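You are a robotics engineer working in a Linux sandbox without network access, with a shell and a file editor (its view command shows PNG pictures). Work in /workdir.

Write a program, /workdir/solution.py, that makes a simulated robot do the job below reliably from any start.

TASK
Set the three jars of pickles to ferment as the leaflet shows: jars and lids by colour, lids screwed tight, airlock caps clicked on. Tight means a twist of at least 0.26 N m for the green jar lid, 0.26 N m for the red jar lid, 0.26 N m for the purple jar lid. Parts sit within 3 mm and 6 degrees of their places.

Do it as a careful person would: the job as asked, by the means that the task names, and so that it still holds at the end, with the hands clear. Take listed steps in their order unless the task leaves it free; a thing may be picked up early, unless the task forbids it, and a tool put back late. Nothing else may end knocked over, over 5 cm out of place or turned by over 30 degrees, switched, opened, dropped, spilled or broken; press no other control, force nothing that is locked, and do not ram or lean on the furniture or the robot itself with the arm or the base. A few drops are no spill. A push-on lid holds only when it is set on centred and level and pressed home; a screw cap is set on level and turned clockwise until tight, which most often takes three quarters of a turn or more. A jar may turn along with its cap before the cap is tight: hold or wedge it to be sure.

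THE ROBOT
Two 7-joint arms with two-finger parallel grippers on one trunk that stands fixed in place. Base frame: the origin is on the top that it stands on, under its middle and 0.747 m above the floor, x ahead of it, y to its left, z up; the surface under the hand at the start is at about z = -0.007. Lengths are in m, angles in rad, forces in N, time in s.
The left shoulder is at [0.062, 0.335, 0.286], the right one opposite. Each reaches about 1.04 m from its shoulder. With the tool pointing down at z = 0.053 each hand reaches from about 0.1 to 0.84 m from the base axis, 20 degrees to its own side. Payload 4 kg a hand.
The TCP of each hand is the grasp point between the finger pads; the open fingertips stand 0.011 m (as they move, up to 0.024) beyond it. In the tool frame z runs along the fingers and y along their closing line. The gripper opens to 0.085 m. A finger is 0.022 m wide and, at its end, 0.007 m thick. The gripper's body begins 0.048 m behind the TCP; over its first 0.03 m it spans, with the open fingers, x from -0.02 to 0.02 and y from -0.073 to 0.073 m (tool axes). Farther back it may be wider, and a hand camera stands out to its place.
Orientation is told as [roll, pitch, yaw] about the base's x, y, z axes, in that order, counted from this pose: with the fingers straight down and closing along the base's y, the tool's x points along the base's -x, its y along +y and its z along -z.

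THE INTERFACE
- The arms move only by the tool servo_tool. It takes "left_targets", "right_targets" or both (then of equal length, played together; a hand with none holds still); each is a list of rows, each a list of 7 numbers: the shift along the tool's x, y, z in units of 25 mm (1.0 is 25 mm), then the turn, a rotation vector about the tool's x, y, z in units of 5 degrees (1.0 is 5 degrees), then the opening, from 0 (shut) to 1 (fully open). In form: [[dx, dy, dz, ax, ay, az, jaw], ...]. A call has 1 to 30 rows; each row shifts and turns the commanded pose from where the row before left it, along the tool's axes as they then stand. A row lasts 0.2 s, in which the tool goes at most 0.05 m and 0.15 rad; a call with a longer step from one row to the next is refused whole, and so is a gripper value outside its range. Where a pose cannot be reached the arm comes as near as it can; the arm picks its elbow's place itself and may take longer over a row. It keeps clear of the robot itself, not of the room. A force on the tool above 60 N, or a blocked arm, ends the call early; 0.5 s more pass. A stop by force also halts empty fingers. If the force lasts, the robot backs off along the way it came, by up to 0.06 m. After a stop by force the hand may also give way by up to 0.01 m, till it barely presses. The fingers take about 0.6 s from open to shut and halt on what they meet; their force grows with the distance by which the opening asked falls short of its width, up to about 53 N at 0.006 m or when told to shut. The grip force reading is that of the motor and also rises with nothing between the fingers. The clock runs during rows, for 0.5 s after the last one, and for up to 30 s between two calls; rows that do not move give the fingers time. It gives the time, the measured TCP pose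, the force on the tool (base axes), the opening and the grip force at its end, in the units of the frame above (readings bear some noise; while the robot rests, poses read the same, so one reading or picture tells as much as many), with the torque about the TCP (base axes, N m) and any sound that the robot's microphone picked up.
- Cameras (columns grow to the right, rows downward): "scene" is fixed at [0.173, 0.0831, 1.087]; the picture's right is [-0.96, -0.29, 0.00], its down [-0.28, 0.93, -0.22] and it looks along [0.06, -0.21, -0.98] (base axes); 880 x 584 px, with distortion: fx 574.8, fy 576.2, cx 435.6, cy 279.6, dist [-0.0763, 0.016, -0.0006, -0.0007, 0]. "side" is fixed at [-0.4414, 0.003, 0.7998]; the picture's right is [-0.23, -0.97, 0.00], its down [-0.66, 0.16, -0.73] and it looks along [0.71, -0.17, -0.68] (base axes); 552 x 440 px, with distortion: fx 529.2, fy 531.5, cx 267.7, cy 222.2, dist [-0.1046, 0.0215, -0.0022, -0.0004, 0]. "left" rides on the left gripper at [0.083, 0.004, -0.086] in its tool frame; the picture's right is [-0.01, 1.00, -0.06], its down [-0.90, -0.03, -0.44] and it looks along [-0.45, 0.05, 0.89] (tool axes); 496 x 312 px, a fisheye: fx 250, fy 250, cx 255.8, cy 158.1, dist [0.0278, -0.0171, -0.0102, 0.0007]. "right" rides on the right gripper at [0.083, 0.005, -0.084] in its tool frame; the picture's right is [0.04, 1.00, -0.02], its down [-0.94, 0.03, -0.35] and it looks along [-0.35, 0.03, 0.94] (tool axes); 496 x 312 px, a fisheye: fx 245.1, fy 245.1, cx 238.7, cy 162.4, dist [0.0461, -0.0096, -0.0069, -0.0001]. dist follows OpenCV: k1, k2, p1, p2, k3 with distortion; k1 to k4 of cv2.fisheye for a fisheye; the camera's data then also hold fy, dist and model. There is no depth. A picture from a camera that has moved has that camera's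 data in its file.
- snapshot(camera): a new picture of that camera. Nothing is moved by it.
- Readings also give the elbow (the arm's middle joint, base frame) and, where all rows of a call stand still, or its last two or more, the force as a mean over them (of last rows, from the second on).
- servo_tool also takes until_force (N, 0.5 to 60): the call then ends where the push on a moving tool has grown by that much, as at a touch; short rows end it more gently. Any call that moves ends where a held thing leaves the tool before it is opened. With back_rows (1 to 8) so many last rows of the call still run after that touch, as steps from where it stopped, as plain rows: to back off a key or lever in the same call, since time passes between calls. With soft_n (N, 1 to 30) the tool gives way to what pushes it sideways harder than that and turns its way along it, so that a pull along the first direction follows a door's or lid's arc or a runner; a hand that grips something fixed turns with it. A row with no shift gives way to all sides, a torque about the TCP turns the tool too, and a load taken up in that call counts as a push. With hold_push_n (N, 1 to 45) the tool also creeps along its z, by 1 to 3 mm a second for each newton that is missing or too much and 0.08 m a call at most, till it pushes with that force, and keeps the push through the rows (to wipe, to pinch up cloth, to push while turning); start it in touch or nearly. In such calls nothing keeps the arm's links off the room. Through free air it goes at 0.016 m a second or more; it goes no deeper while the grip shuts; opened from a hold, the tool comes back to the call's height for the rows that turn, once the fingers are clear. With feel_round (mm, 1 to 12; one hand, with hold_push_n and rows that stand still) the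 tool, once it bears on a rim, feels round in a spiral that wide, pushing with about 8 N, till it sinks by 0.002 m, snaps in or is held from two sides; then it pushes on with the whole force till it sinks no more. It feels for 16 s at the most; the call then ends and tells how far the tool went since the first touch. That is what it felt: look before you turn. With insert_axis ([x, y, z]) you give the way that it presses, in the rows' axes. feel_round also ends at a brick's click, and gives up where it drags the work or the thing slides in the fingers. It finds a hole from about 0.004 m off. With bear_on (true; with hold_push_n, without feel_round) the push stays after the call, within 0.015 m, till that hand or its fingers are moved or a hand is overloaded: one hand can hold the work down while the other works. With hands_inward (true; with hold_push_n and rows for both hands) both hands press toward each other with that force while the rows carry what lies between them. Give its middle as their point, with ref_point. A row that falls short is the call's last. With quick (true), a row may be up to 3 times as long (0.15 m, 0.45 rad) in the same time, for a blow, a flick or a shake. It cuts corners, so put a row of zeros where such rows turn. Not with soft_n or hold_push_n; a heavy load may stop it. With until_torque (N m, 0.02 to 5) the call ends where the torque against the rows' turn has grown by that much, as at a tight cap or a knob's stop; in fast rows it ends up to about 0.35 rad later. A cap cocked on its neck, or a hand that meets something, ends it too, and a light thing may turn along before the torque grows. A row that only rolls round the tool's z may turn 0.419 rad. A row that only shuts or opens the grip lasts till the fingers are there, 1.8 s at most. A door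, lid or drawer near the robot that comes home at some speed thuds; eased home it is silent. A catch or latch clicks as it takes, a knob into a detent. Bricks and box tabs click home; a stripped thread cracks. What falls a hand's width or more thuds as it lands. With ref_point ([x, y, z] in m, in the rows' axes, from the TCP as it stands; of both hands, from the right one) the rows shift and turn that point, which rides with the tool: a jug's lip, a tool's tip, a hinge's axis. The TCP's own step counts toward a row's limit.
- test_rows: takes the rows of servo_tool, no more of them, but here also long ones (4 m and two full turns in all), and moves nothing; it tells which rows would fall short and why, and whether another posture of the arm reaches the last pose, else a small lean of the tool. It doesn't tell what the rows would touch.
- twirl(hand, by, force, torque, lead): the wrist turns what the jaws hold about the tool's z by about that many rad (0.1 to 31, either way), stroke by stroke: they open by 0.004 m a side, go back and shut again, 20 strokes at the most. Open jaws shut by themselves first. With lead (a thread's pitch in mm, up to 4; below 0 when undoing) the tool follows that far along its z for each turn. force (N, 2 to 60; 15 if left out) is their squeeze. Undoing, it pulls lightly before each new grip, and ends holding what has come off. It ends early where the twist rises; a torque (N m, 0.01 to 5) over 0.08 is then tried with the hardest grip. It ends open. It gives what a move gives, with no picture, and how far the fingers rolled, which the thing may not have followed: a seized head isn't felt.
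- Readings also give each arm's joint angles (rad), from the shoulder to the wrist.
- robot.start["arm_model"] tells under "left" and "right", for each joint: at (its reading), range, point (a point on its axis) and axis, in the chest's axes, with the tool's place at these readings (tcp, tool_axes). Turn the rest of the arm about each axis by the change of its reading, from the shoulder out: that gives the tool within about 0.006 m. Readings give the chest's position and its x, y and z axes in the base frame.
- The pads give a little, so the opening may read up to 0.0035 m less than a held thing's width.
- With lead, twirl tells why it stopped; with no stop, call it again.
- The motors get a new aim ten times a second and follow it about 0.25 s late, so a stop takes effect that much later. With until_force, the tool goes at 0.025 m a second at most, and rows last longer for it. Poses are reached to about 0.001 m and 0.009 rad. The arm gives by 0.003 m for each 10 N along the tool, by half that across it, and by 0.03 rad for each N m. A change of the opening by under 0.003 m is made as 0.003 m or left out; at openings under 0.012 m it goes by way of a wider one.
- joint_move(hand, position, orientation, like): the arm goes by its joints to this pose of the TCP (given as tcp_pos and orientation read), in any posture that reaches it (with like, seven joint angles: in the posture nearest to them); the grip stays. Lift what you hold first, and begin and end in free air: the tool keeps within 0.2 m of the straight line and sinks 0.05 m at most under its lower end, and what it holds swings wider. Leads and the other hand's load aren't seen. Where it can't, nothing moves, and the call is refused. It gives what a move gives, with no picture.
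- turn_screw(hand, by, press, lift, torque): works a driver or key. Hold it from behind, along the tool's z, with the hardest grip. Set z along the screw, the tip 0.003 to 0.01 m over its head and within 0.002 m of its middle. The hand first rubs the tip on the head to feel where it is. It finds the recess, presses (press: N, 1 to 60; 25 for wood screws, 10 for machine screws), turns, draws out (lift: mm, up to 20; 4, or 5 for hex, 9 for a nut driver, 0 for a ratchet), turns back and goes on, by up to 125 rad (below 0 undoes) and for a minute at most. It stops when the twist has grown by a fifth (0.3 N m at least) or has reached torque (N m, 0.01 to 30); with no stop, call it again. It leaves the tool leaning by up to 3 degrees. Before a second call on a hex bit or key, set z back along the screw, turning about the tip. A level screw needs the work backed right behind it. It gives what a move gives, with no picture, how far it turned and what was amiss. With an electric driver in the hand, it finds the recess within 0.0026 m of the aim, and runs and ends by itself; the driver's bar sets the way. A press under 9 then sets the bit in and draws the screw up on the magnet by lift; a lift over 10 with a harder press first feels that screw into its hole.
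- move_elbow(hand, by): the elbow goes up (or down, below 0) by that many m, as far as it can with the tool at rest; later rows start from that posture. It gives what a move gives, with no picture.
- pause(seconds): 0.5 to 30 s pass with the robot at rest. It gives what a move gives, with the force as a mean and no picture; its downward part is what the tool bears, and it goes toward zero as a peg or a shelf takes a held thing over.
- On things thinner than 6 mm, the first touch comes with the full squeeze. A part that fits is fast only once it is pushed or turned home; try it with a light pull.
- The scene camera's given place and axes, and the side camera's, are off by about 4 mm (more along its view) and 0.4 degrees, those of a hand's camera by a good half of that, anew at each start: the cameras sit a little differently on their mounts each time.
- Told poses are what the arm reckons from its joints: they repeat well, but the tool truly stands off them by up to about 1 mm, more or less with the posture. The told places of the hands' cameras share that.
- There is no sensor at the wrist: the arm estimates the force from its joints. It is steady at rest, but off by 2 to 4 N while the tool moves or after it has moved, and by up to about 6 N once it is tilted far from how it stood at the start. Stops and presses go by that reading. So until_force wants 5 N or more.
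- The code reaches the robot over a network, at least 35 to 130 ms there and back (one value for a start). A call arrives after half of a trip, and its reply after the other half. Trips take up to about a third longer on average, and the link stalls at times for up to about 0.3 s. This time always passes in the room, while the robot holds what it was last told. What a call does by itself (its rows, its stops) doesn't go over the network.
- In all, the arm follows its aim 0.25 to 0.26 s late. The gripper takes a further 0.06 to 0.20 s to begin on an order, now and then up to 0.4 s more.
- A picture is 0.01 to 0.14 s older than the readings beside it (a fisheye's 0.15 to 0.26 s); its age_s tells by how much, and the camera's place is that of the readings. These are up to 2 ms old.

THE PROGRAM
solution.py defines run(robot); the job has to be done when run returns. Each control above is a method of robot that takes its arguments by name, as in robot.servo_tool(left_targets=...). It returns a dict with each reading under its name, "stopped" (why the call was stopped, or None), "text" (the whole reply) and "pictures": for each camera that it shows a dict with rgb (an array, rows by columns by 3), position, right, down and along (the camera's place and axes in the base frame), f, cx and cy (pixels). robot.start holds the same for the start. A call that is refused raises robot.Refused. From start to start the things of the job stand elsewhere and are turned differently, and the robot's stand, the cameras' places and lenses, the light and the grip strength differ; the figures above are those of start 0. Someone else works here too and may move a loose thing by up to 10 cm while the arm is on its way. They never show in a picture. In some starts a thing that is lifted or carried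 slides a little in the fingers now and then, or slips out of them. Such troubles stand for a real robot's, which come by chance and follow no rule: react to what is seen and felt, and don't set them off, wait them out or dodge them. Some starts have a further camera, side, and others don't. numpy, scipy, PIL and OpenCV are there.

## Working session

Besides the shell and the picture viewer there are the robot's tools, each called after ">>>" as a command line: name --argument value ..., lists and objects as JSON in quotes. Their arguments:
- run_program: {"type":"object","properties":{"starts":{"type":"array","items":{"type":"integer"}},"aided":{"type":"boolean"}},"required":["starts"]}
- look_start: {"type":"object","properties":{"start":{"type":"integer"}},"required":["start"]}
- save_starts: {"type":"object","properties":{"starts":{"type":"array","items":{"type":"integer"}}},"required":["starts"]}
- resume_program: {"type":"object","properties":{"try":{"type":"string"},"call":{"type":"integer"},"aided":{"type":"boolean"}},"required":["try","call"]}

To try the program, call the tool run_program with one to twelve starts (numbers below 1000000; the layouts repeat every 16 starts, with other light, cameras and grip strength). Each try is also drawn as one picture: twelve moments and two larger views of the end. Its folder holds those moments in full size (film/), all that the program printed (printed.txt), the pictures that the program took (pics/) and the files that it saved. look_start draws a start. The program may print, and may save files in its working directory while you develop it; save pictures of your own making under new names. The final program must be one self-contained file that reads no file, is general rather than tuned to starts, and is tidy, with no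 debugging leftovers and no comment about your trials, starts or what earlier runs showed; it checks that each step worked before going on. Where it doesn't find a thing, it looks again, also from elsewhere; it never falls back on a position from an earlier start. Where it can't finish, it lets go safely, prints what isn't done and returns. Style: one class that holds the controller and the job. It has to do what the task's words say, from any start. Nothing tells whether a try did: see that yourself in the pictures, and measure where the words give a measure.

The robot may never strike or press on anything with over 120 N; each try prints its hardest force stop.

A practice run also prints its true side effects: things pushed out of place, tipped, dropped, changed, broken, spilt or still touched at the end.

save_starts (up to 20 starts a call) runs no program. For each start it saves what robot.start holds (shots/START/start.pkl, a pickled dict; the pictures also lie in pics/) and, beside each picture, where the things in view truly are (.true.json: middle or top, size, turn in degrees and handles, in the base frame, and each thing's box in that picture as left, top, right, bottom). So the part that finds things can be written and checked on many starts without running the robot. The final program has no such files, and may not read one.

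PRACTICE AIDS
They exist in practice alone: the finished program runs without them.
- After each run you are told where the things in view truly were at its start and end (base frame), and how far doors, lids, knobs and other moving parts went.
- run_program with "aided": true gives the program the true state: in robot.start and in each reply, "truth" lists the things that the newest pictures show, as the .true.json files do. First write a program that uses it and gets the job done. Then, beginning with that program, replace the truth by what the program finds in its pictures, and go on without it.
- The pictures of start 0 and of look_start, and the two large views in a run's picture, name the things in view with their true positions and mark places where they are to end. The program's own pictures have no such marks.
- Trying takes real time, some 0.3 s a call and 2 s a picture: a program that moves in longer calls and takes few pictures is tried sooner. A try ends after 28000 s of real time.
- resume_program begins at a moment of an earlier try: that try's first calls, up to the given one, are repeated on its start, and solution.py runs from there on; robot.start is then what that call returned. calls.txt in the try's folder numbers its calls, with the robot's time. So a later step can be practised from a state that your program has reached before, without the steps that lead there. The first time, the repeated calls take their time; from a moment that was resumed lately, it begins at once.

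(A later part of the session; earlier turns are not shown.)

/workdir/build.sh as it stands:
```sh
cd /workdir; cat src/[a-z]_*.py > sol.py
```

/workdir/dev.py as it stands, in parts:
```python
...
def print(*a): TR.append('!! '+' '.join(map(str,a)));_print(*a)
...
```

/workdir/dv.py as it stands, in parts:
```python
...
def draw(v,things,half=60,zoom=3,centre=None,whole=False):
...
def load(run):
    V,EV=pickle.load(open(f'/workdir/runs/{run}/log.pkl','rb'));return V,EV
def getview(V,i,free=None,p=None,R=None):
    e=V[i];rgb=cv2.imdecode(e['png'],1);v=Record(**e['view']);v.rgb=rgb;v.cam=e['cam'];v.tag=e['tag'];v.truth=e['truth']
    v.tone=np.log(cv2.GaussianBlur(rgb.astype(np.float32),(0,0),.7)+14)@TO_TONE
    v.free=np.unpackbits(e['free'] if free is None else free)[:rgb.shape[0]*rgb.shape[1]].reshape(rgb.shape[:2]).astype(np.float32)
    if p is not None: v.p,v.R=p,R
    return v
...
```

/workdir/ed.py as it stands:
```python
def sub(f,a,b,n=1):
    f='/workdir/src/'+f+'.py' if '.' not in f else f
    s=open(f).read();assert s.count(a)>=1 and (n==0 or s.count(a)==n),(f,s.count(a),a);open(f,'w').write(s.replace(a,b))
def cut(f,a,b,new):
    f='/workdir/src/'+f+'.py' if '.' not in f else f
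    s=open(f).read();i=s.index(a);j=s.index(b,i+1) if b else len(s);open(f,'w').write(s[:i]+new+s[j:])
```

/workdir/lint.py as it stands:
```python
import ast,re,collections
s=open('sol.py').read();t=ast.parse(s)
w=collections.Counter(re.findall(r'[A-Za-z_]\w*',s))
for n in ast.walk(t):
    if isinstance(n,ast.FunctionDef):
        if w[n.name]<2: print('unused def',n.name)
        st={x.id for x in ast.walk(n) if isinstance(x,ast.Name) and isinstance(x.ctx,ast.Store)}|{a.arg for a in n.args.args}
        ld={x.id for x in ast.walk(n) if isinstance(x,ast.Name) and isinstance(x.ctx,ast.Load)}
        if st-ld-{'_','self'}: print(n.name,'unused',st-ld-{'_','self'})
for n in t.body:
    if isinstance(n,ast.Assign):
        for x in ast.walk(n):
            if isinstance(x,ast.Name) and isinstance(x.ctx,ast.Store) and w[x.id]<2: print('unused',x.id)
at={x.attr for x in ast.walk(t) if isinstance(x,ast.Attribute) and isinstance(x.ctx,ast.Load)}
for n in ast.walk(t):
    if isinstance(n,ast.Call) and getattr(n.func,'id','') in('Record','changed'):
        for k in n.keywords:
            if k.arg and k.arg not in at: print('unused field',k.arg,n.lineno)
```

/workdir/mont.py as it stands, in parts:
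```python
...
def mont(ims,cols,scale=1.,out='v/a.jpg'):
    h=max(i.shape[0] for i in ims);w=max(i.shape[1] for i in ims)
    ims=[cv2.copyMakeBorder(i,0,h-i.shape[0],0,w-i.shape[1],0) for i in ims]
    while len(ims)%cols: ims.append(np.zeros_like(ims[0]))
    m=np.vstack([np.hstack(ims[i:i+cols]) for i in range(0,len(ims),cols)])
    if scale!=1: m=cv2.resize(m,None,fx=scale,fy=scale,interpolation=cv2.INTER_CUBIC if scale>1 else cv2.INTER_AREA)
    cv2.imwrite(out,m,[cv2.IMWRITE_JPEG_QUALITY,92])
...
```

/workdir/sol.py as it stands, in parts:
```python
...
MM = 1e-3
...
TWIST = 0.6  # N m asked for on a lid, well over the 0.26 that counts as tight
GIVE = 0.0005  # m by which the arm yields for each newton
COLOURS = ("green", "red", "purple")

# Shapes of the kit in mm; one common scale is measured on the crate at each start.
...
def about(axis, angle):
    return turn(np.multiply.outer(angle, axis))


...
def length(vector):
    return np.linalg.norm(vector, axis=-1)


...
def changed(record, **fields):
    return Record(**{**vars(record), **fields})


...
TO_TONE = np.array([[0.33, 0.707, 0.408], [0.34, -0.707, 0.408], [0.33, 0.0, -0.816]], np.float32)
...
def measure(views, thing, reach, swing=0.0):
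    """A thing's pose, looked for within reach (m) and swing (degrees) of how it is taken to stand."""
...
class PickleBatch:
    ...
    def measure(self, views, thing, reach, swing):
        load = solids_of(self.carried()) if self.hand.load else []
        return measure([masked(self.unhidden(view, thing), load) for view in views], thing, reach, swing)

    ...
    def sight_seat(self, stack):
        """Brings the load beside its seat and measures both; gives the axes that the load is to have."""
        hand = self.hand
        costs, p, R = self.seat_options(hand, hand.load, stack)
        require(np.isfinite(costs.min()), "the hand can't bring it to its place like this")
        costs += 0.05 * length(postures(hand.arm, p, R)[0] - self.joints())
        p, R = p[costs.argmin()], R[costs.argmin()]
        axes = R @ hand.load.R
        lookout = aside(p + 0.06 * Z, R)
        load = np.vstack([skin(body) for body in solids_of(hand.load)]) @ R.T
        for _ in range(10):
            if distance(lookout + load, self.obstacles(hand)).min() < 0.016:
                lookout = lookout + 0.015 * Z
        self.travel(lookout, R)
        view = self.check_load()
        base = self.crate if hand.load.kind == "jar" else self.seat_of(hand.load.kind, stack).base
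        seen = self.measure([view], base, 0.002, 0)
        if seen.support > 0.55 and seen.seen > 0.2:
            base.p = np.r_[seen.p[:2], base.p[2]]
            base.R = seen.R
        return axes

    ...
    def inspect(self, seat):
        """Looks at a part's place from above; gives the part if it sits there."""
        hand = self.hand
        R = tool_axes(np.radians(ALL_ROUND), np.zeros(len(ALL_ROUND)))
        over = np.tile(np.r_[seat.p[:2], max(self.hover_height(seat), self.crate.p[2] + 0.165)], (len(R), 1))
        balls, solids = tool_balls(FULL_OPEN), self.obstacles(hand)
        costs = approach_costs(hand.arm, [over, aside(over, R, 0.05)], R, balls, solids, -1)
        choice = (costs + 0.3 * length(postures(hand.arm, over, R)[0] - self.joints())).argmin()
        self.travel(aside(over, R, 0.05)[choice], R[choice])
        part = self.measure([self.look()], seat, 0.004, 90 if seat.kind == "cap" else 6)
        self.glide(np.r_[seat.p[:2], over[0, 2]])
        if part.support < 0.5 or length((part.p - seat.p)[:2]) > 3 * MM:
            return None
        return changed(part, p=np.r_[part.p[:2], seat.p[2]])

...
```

```bash
cd /workdir && sed -n 40,70p dv.py; cat mont.py; grep -l "measure 191 \[203\] cap\|measure 224 \[255\] cap" runs/*/trace.txt
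cat > tcap.py <<'E'
from dv import *
import sol
out=[]
for f in sorted(glob.glob('runs/*/log.pkl')):
    try: VIEWS,EV=pickle.load(open(f,'rb'))
    except Exception as e: continue
    for n,e in enumerate(EV):
        if e[0]=='measure' and e[1]=='inspect' and e[3].kind=='cap':
            (i,free),=e[2];d=VIEWS[i];rgb=cv2.imdecode(d['png'],1)
            v=Record(**d['view']);v.rgb=rgb;v.tone=np.log(cv2.GaussianBlur(rgb.astype(np.float32),(0,0),0.7)+14)@TO_TONE
            v.free=np.unpackbits(free)[:rgb.shape[0]*rgb.shape[1]].reshape(rgb.shape[:2]).astype(np.float32)
            out.append((f.split('/')[1],n,v,e[3]))
pickle.dump(out,open('/tmp/capviews.pkl','wb'));print(len(out))
E
python3 tcap.py
```

```text
def load(run):
    V,EV=pickle.load(open(f'/workdir/runs/{run}/log.pkl','rb'));return V,EV
def getview(V,i,free=None,p=None,R=None):
    e=V[i];rgb=cv2.imdecode(e['png'],1);v=Record(**e['view']);v.rgb=rgb;v.cam=e['cam'];v.tag=e['tag'];v.truth=e['truth']
    v.tone=np.log(cv2.GaussianBlur(rgb.astype(np.float32),(0,0),.7)+14)@TO_TONE
    v.free=np.unpackbits(e['free'] if free is None else free)[:rgb.shape[0]*rgb.shape[1]].reshape(rgb.shape[:2]).astype(np.float32)
    if p is not None: v.p,v.R=p,R
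    return v
def surveys(run):
    V,EV=load(run)
    return [Record(views=[getview(V,i,None,p,R) for i,p,R in e[1]],crate=e[2],leaflet=e[3],stacks=e[4],run=run) for e in EV if e[0]=='detect']
def survey_truth(S):
    out=[]
    for v in S.views[::-1]:
        for t in true_things(v.truth,S.crate.scale):
            if all(o.kind!=t.kind or length(o.p-t.p)>.015 for o in out): out.append(t)
    return out
import sys,cv2,numpy as np,glob
def mont(ims,cols,scale=1.,out='v/a.jpg'):
    h=max(i.shape[0] for i in ims);w=max(i.shape[1] for i in ims)
    ims=[cv2.copyMakeBorder(i,0,h-i.shape[0],0,w-i.shape[1],0) for i in ims]
    while len(ims)%cols: ims.append(np.zeros_like(ims[0]))
    m=np.vstack([np.hstack(ims[i:i+cols]) for i in range(0,len(ims),cols)])
    if scale!=1: m=cv2.resize(m,None,fx=scale,fy=scale,interpolation=cv2.INTER_CUBIC if scale>1 else cv2.INTER_AREA)
    cv2.imwrite(out,m,[cv2.IMWRITE_JPEG_QUALITY,92])
if __name__=='__main__':
    mont([cv2.imread(f) for f in sys.argv[3:]],int(sys.argv[1]),float(sys.argv[2]))
runs/014_start58/trace.txt
99
```

```bash
cd /workdir && cat > tcap2.py <<'E'
from dv import *
C=pickle.load(open('/tmp/capviews.pkl','rb'));R=[]
for run,n,v,t in C:
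    r=measure([v],t,0.004,90);R.append((r.support,r.score,length((r.p-t.p)[:2])*1e3,run,n,v,r))
R.sort(key=lambda x:x[0]);ims=[]
for su,sc,off,run,n,v,r in R[:28]:
    print('su %.2f score %.2f off %.1f'%(su,sc,off),run,n)
    im=draw(v,r,50,2);cv2.putText(im,'%.2f %.2f %s'%(su,sc,run[:3]+run[9:]),(3,14),0,.45,(255,255,255),1);ims.append(im)
print('min score of the rest',min(x[1] for x in R[28:]))
mont(ims,7,1,'pm3.png')
E
python3 tcap2.py
```

```text
su 0.11 score 0.05 off 0.6 011_start29 302
su 0.17 score 0.09 off 0.5 012_start35 133
su 0.18 score 0.11 off 2.4 012_start41 139
su 0.19 score 0.12 off 2.3 012_start41 140
su 0.20 score 0.12 off 7.6 012_start41 174
su 0.22 score 0.11 off 2.5 012_start43 183
su 0.23 score 0.16 off 7.2 012_start43 200
su 0.25 score 0.13 off 3.3 011_start28 193
su 0.25 score 0.18 off 6.4 012_start41 191
su 0.26 score 0.18 off 2.6 012_start41 157
su 0.29 score 0.21 off 3.5 012_start43 166
su 0.30 score 0.24 off 2.1 012_start43 149
su 0.61 score 0.83 off 1.2 012_start29 136
su 0.62 score 0.83 off 1.2 011_start29 322
su 0.66 score 0.86 off 0.4 014_start58 190
su 0.67 score 0.94 off 1.4 014_start54 187
su 0.67 score 0.80 off 1.7 012_start45 136
su 0.68 score 0.91 off 0.7 012_start34 130
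su 0.68 score 0.88 off 0.6 012_start43 143
su 0.69 score 0.94 off 0.5 012_start44 136
su 0.69 score 0.88 off 1.0 012_start35 152
su 0.70 score 0.92 off 0.6 015_start72 194
su 0.72 score 0.91 off 0.4 011_start42 160
su 0.72 score 0.87 off 0.4 014_start58 192
su 0.73 score 0.87 off 1.4 011_start28 145
su 0.74 score 0.82 off 0.7 011_start38 153
su 0.74 score 0.88 off 2.1 014_start58 224
su 0.75 score 0.99 off 0.2 011_start36 144
min score of the rest 0.6537052656435256
```

View /workdir/pm3.png

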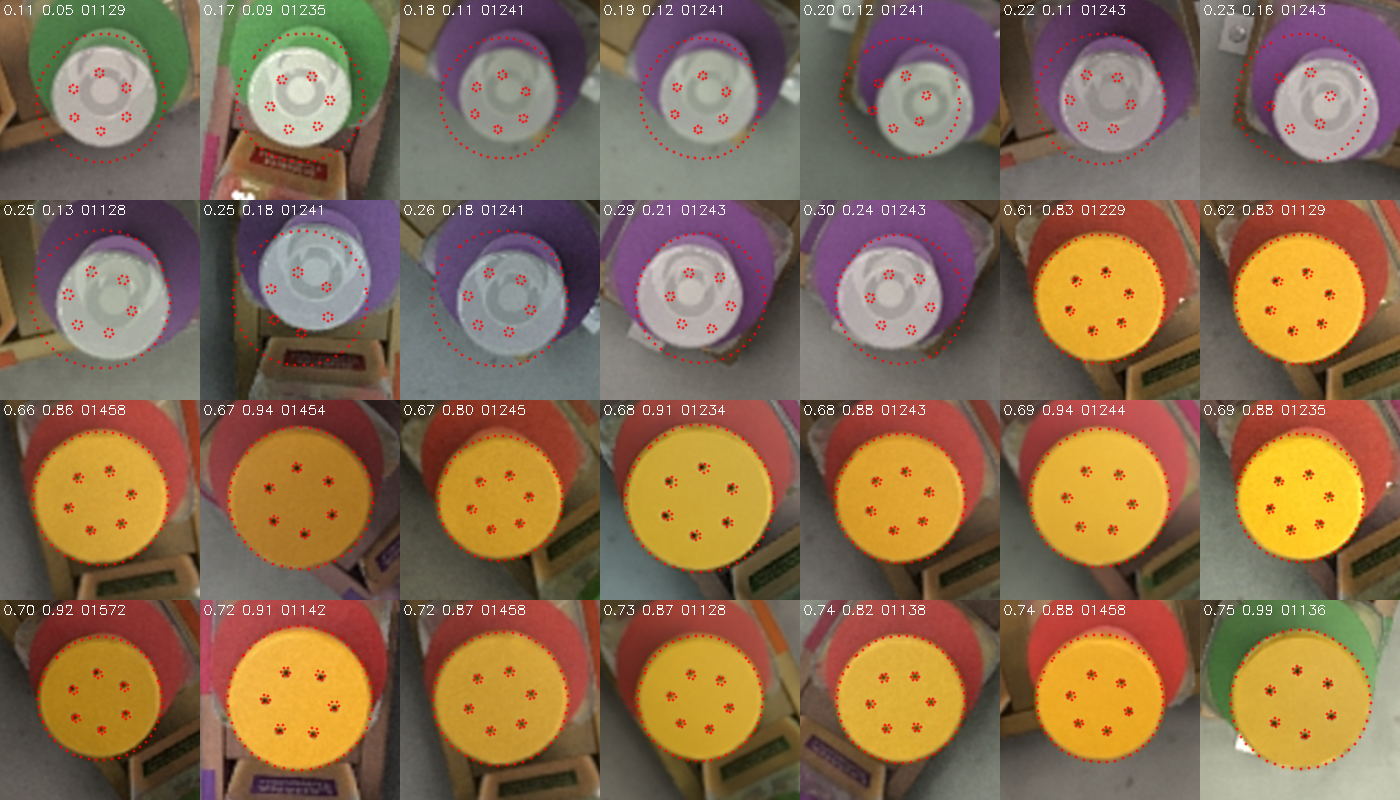

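```bash
cd /workdir && python3 - <<'E'
from ed import *
sub('a_head','GIVE = 0.0005  # m by which the arm yields for each newton\n','GIVE = 0.0005  # m by which the arm yields for each newton\nPLAY = 0.003  # m by which a jar, with all that is fixed on it, can shift in its pocket\n')
sub('g_job','seen = self.measure([view], base, 0.002, 0)','seen = self.measure([view], base, PLAY, 0)')
sub('g_job','        if part.support < 0.5 or length((part.p - seat.p)[:2]) > 3 * MM:\n','        allowed = 3 * MM + (PLAY if seat.kind in ("lid", "airlock", "cap") else 0)\n        if part.support < 0.5 or length((part.p - seat.p)[:2]) > allowed:\n')
E
sh build.sh; diff sol_v020.py sol.py; python3 lint.py 2>&1 | tail -5
cat > tseat.py <<'E'
from dv import *
import collections
D=collections.defaultdict(list)
for f in sorted(glob.glob('runs/*/log.pkl')):
    run=f.split('/')[1]
    try: V,EV=load(run)
    except Exception: continue
    for n,e in enumerate(EV):
        if e[0]=='measure' and e[1]=='sight_seat':
            vs=[getview(V,i,fr) for i,fr in e[2]]
            a,b=(measure(vs,e[3],r,0) for r in (0.002,PLAY))
            d=length(a.p-b.p)*1e3;D[e[3].kind].append(d)
            if d>0.1: print(run,n,e[3].kind,'%.2f mm'%d,'support %.2f -> %.2f'%(a.support,b.support))
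for k,v in D.items(): print(k,len(v),'max diff %.2f'%max(v))
E
python3 tseat.py
```

```text
16a17
> PLAY = 0.003  # m by which a jar, with all that is fixed on it, can shift in its pocket
1464c1465
<         seen = self.measure([view], base, 0.002, 0)
---
>         seen = self.measure([view], base, PLAY, 0)
1506c1507,1508
<         if part.support < 0.5 or length((part.p - seat.p)[:2]) > 3 * MM:
---
>         allowed = 3 * MM + (PLAY if seat.kind in ("lid", "airlock", "cap") else 0)
>         if part.support < 0.5 or length((part.p - seat.p)[:2]) > allowed:
press_outline unused {'thing'}
airlock_outline unused {'thing'}
cap_outline unused {'thing'}
unused def run
unused def __init__
011_start30 104 jar 2.32 mm support 0.49 -> 0.56
011_start30 111 jar 2.35 mm support 0.52 -> 0.55
011_start33 347 jar 5.94 mm support 0.26 -> 0.31
011_start33 350 jar 4.69 mm support 0.22 -> 0.26
011_start33 353 jar 5.49 mm support 0.22 -> 0.25
011_start33 461 jar 0.21 mm support 0.31 -> 0.31
011_start33 464 jar 6.49 mm support 0.24 -> 0.32
011_start33 467 jar 6.66 mm support 0.19 -> 0.33
011_start37 192 jar 0.31 mm support 0.53 -> 0.53
011_start37 199 jar 4.21 mm support 0.49 -> 0.55
011_start38 96 jar 2.97 mm support 0.51 -> 0.40
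011_start42 100 jar 0.41 mm support 0.48 -> 0.48
012_start34 74 jar 3.74 mm support 0.57 -> 0.42
014_start58 215 airlock 2.84 mm support 0.28 -> 0.29
014_start58 234 airlock 2.67 mm support 0.32 -> 0.32
014_start58 240 airlock 6.03 mm support 0.35 -> 0.28
015_start51 123 jar 3.64 mm support 0.51 -> 0.40
015_start72 142 lid 1.41 mm support 0.00 -> 0.00
crate 112 max diff 0.02
jar 209 max diff 6.66
lid 97 max diff 1.41
airlock 136 max diff 6.03
```

```bash
cd /workdir && cat > tseat2.py <<'E'
from dv import *
import collections
D=collections.defaultdict(list);rng=np.random.default_rng(0);ims=[]
for f in sorted(glob.glob('runs/*/log.pkl')):
    run=f.split('/')[1]
    try: V,EV=load(run)
    except Exception: continue
    for n,e in enumerate(EV):
        if e[0]=='measure' and e[1]=='sight_seat' and e[3].kind!='crate':
            vs=[getview(V,i,fr) for i,fr in e[2]]
            a=measure(vs,e[3],0.002,0)
            if 0.4<a.support<=0.7:
                im=draw(vs[0],a,50,2);cv2.putText(im,'%.2f %s %d'%(a.support,run[:3]+run[9:],n),(3,14),0,.45,(255,255,255),1);ims.append(im)
            if a.support>0.7:
                t=changed(a,p=a.p+about(Z,rng.uniform(0,7))@X*0.0037)
                D[a.kind].append([length(measure(vs,t,r,0).p-a.p)*1e3>0.4 for r in (0.002,0.003)])
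for k,v in D.items(): print(k,len(v),'missed with 2 / 3 mm',np.sum(v,0))
mont(ims[:28],7,1,'pm3.png');print(len(ims))
E
python3 tseat2.py
```

```text
jar 118 missed with 2 / 3 mm [3 0]
lid 96 missed with 2 / 3 mm [0 0]
airlock 130 missed with 2 / 3 mm [0 0]
78
```

View /workdir/pm3.png

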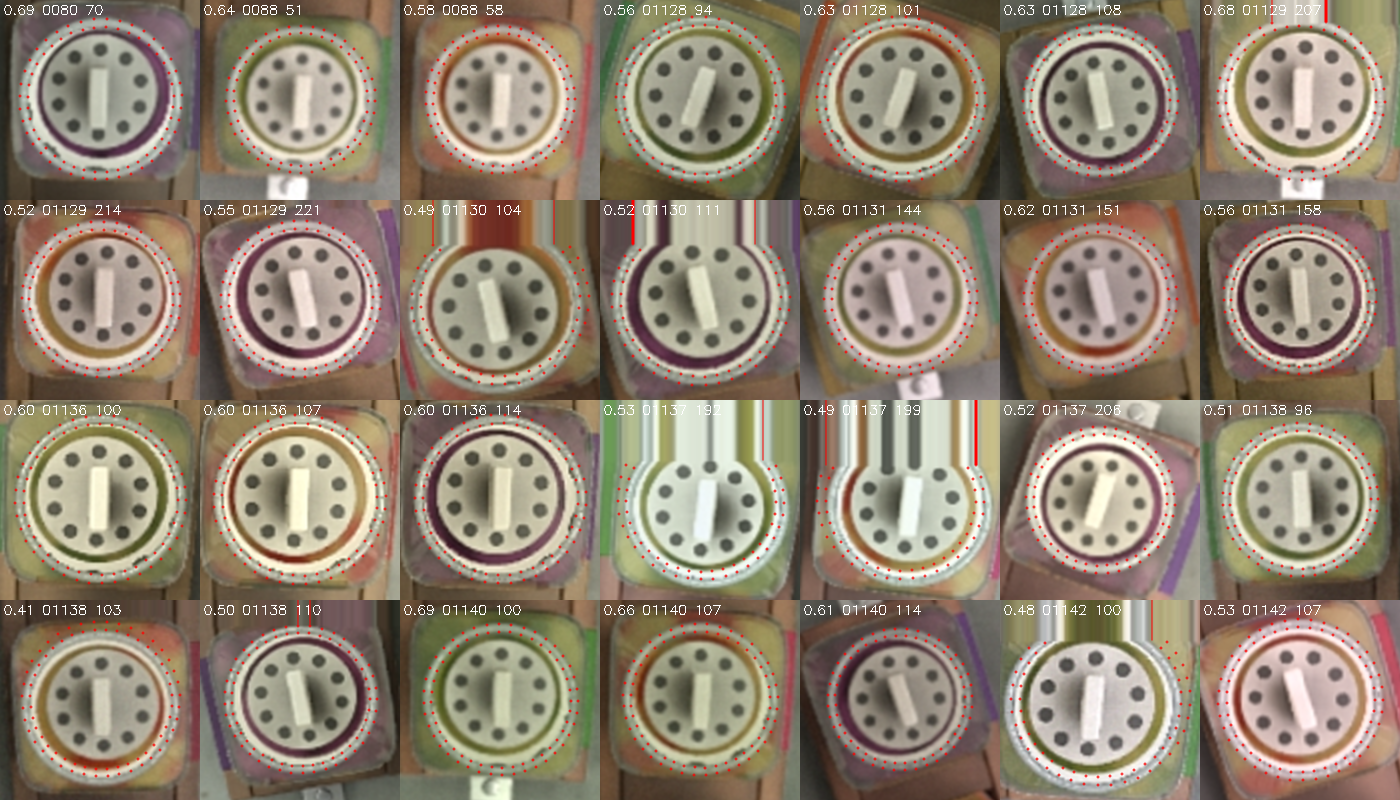

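```bash
cd /workdir && python3 - <<'E'
from ed import *
sub('g_job','seen = self.measure([view], base, PLAY, 0)','seen = self.measure([view], base, 0.002, 0)')
E
sh build.sh; diff sol_v020.py sol.py; cp sol.py solution.py; python3 -c "import solution"; awk 'length>120' solution.py | wc -l
```

```text
16a17
> PLAY = 0.003  # m by which a jar, with all that is fixed on it, can shift in its pocket
1506c1507,1508
<         if part.support < 0.5 or length((part.p - seat.p)[:2]) > 3 * MM:
---
>         allowed = 3 * MM + (PLAY if seat.kind in ("lid", "airlock", "cap") else 0)
>         if part.support < 0.5 or length((part.p - seat.p)[:2]) > allowed:
0
```

```bash
cd /workdir && cmp sol.py solution.py && echo same && diff sol_v020.py solution.py; ls runs | tail -4
```

```text
same
16a17
> PLAY = 0.003  # m by which a jar, with all that is fixed on it, can shift in its pocket
1506c1507,1508
<         if part.support < 0.5 or length((part.p - seat.p)[:2]) > 3 * MM:
---
>         allowed = 3 * MM + (PLAY if seat.kind in ("lid", "airlock", "cap") else 0)
>         if part.support < 0.5 or length((part.p - seat.p)[:2]) > allowed:
025_start128
025_start129
025_start130
025_start131
```

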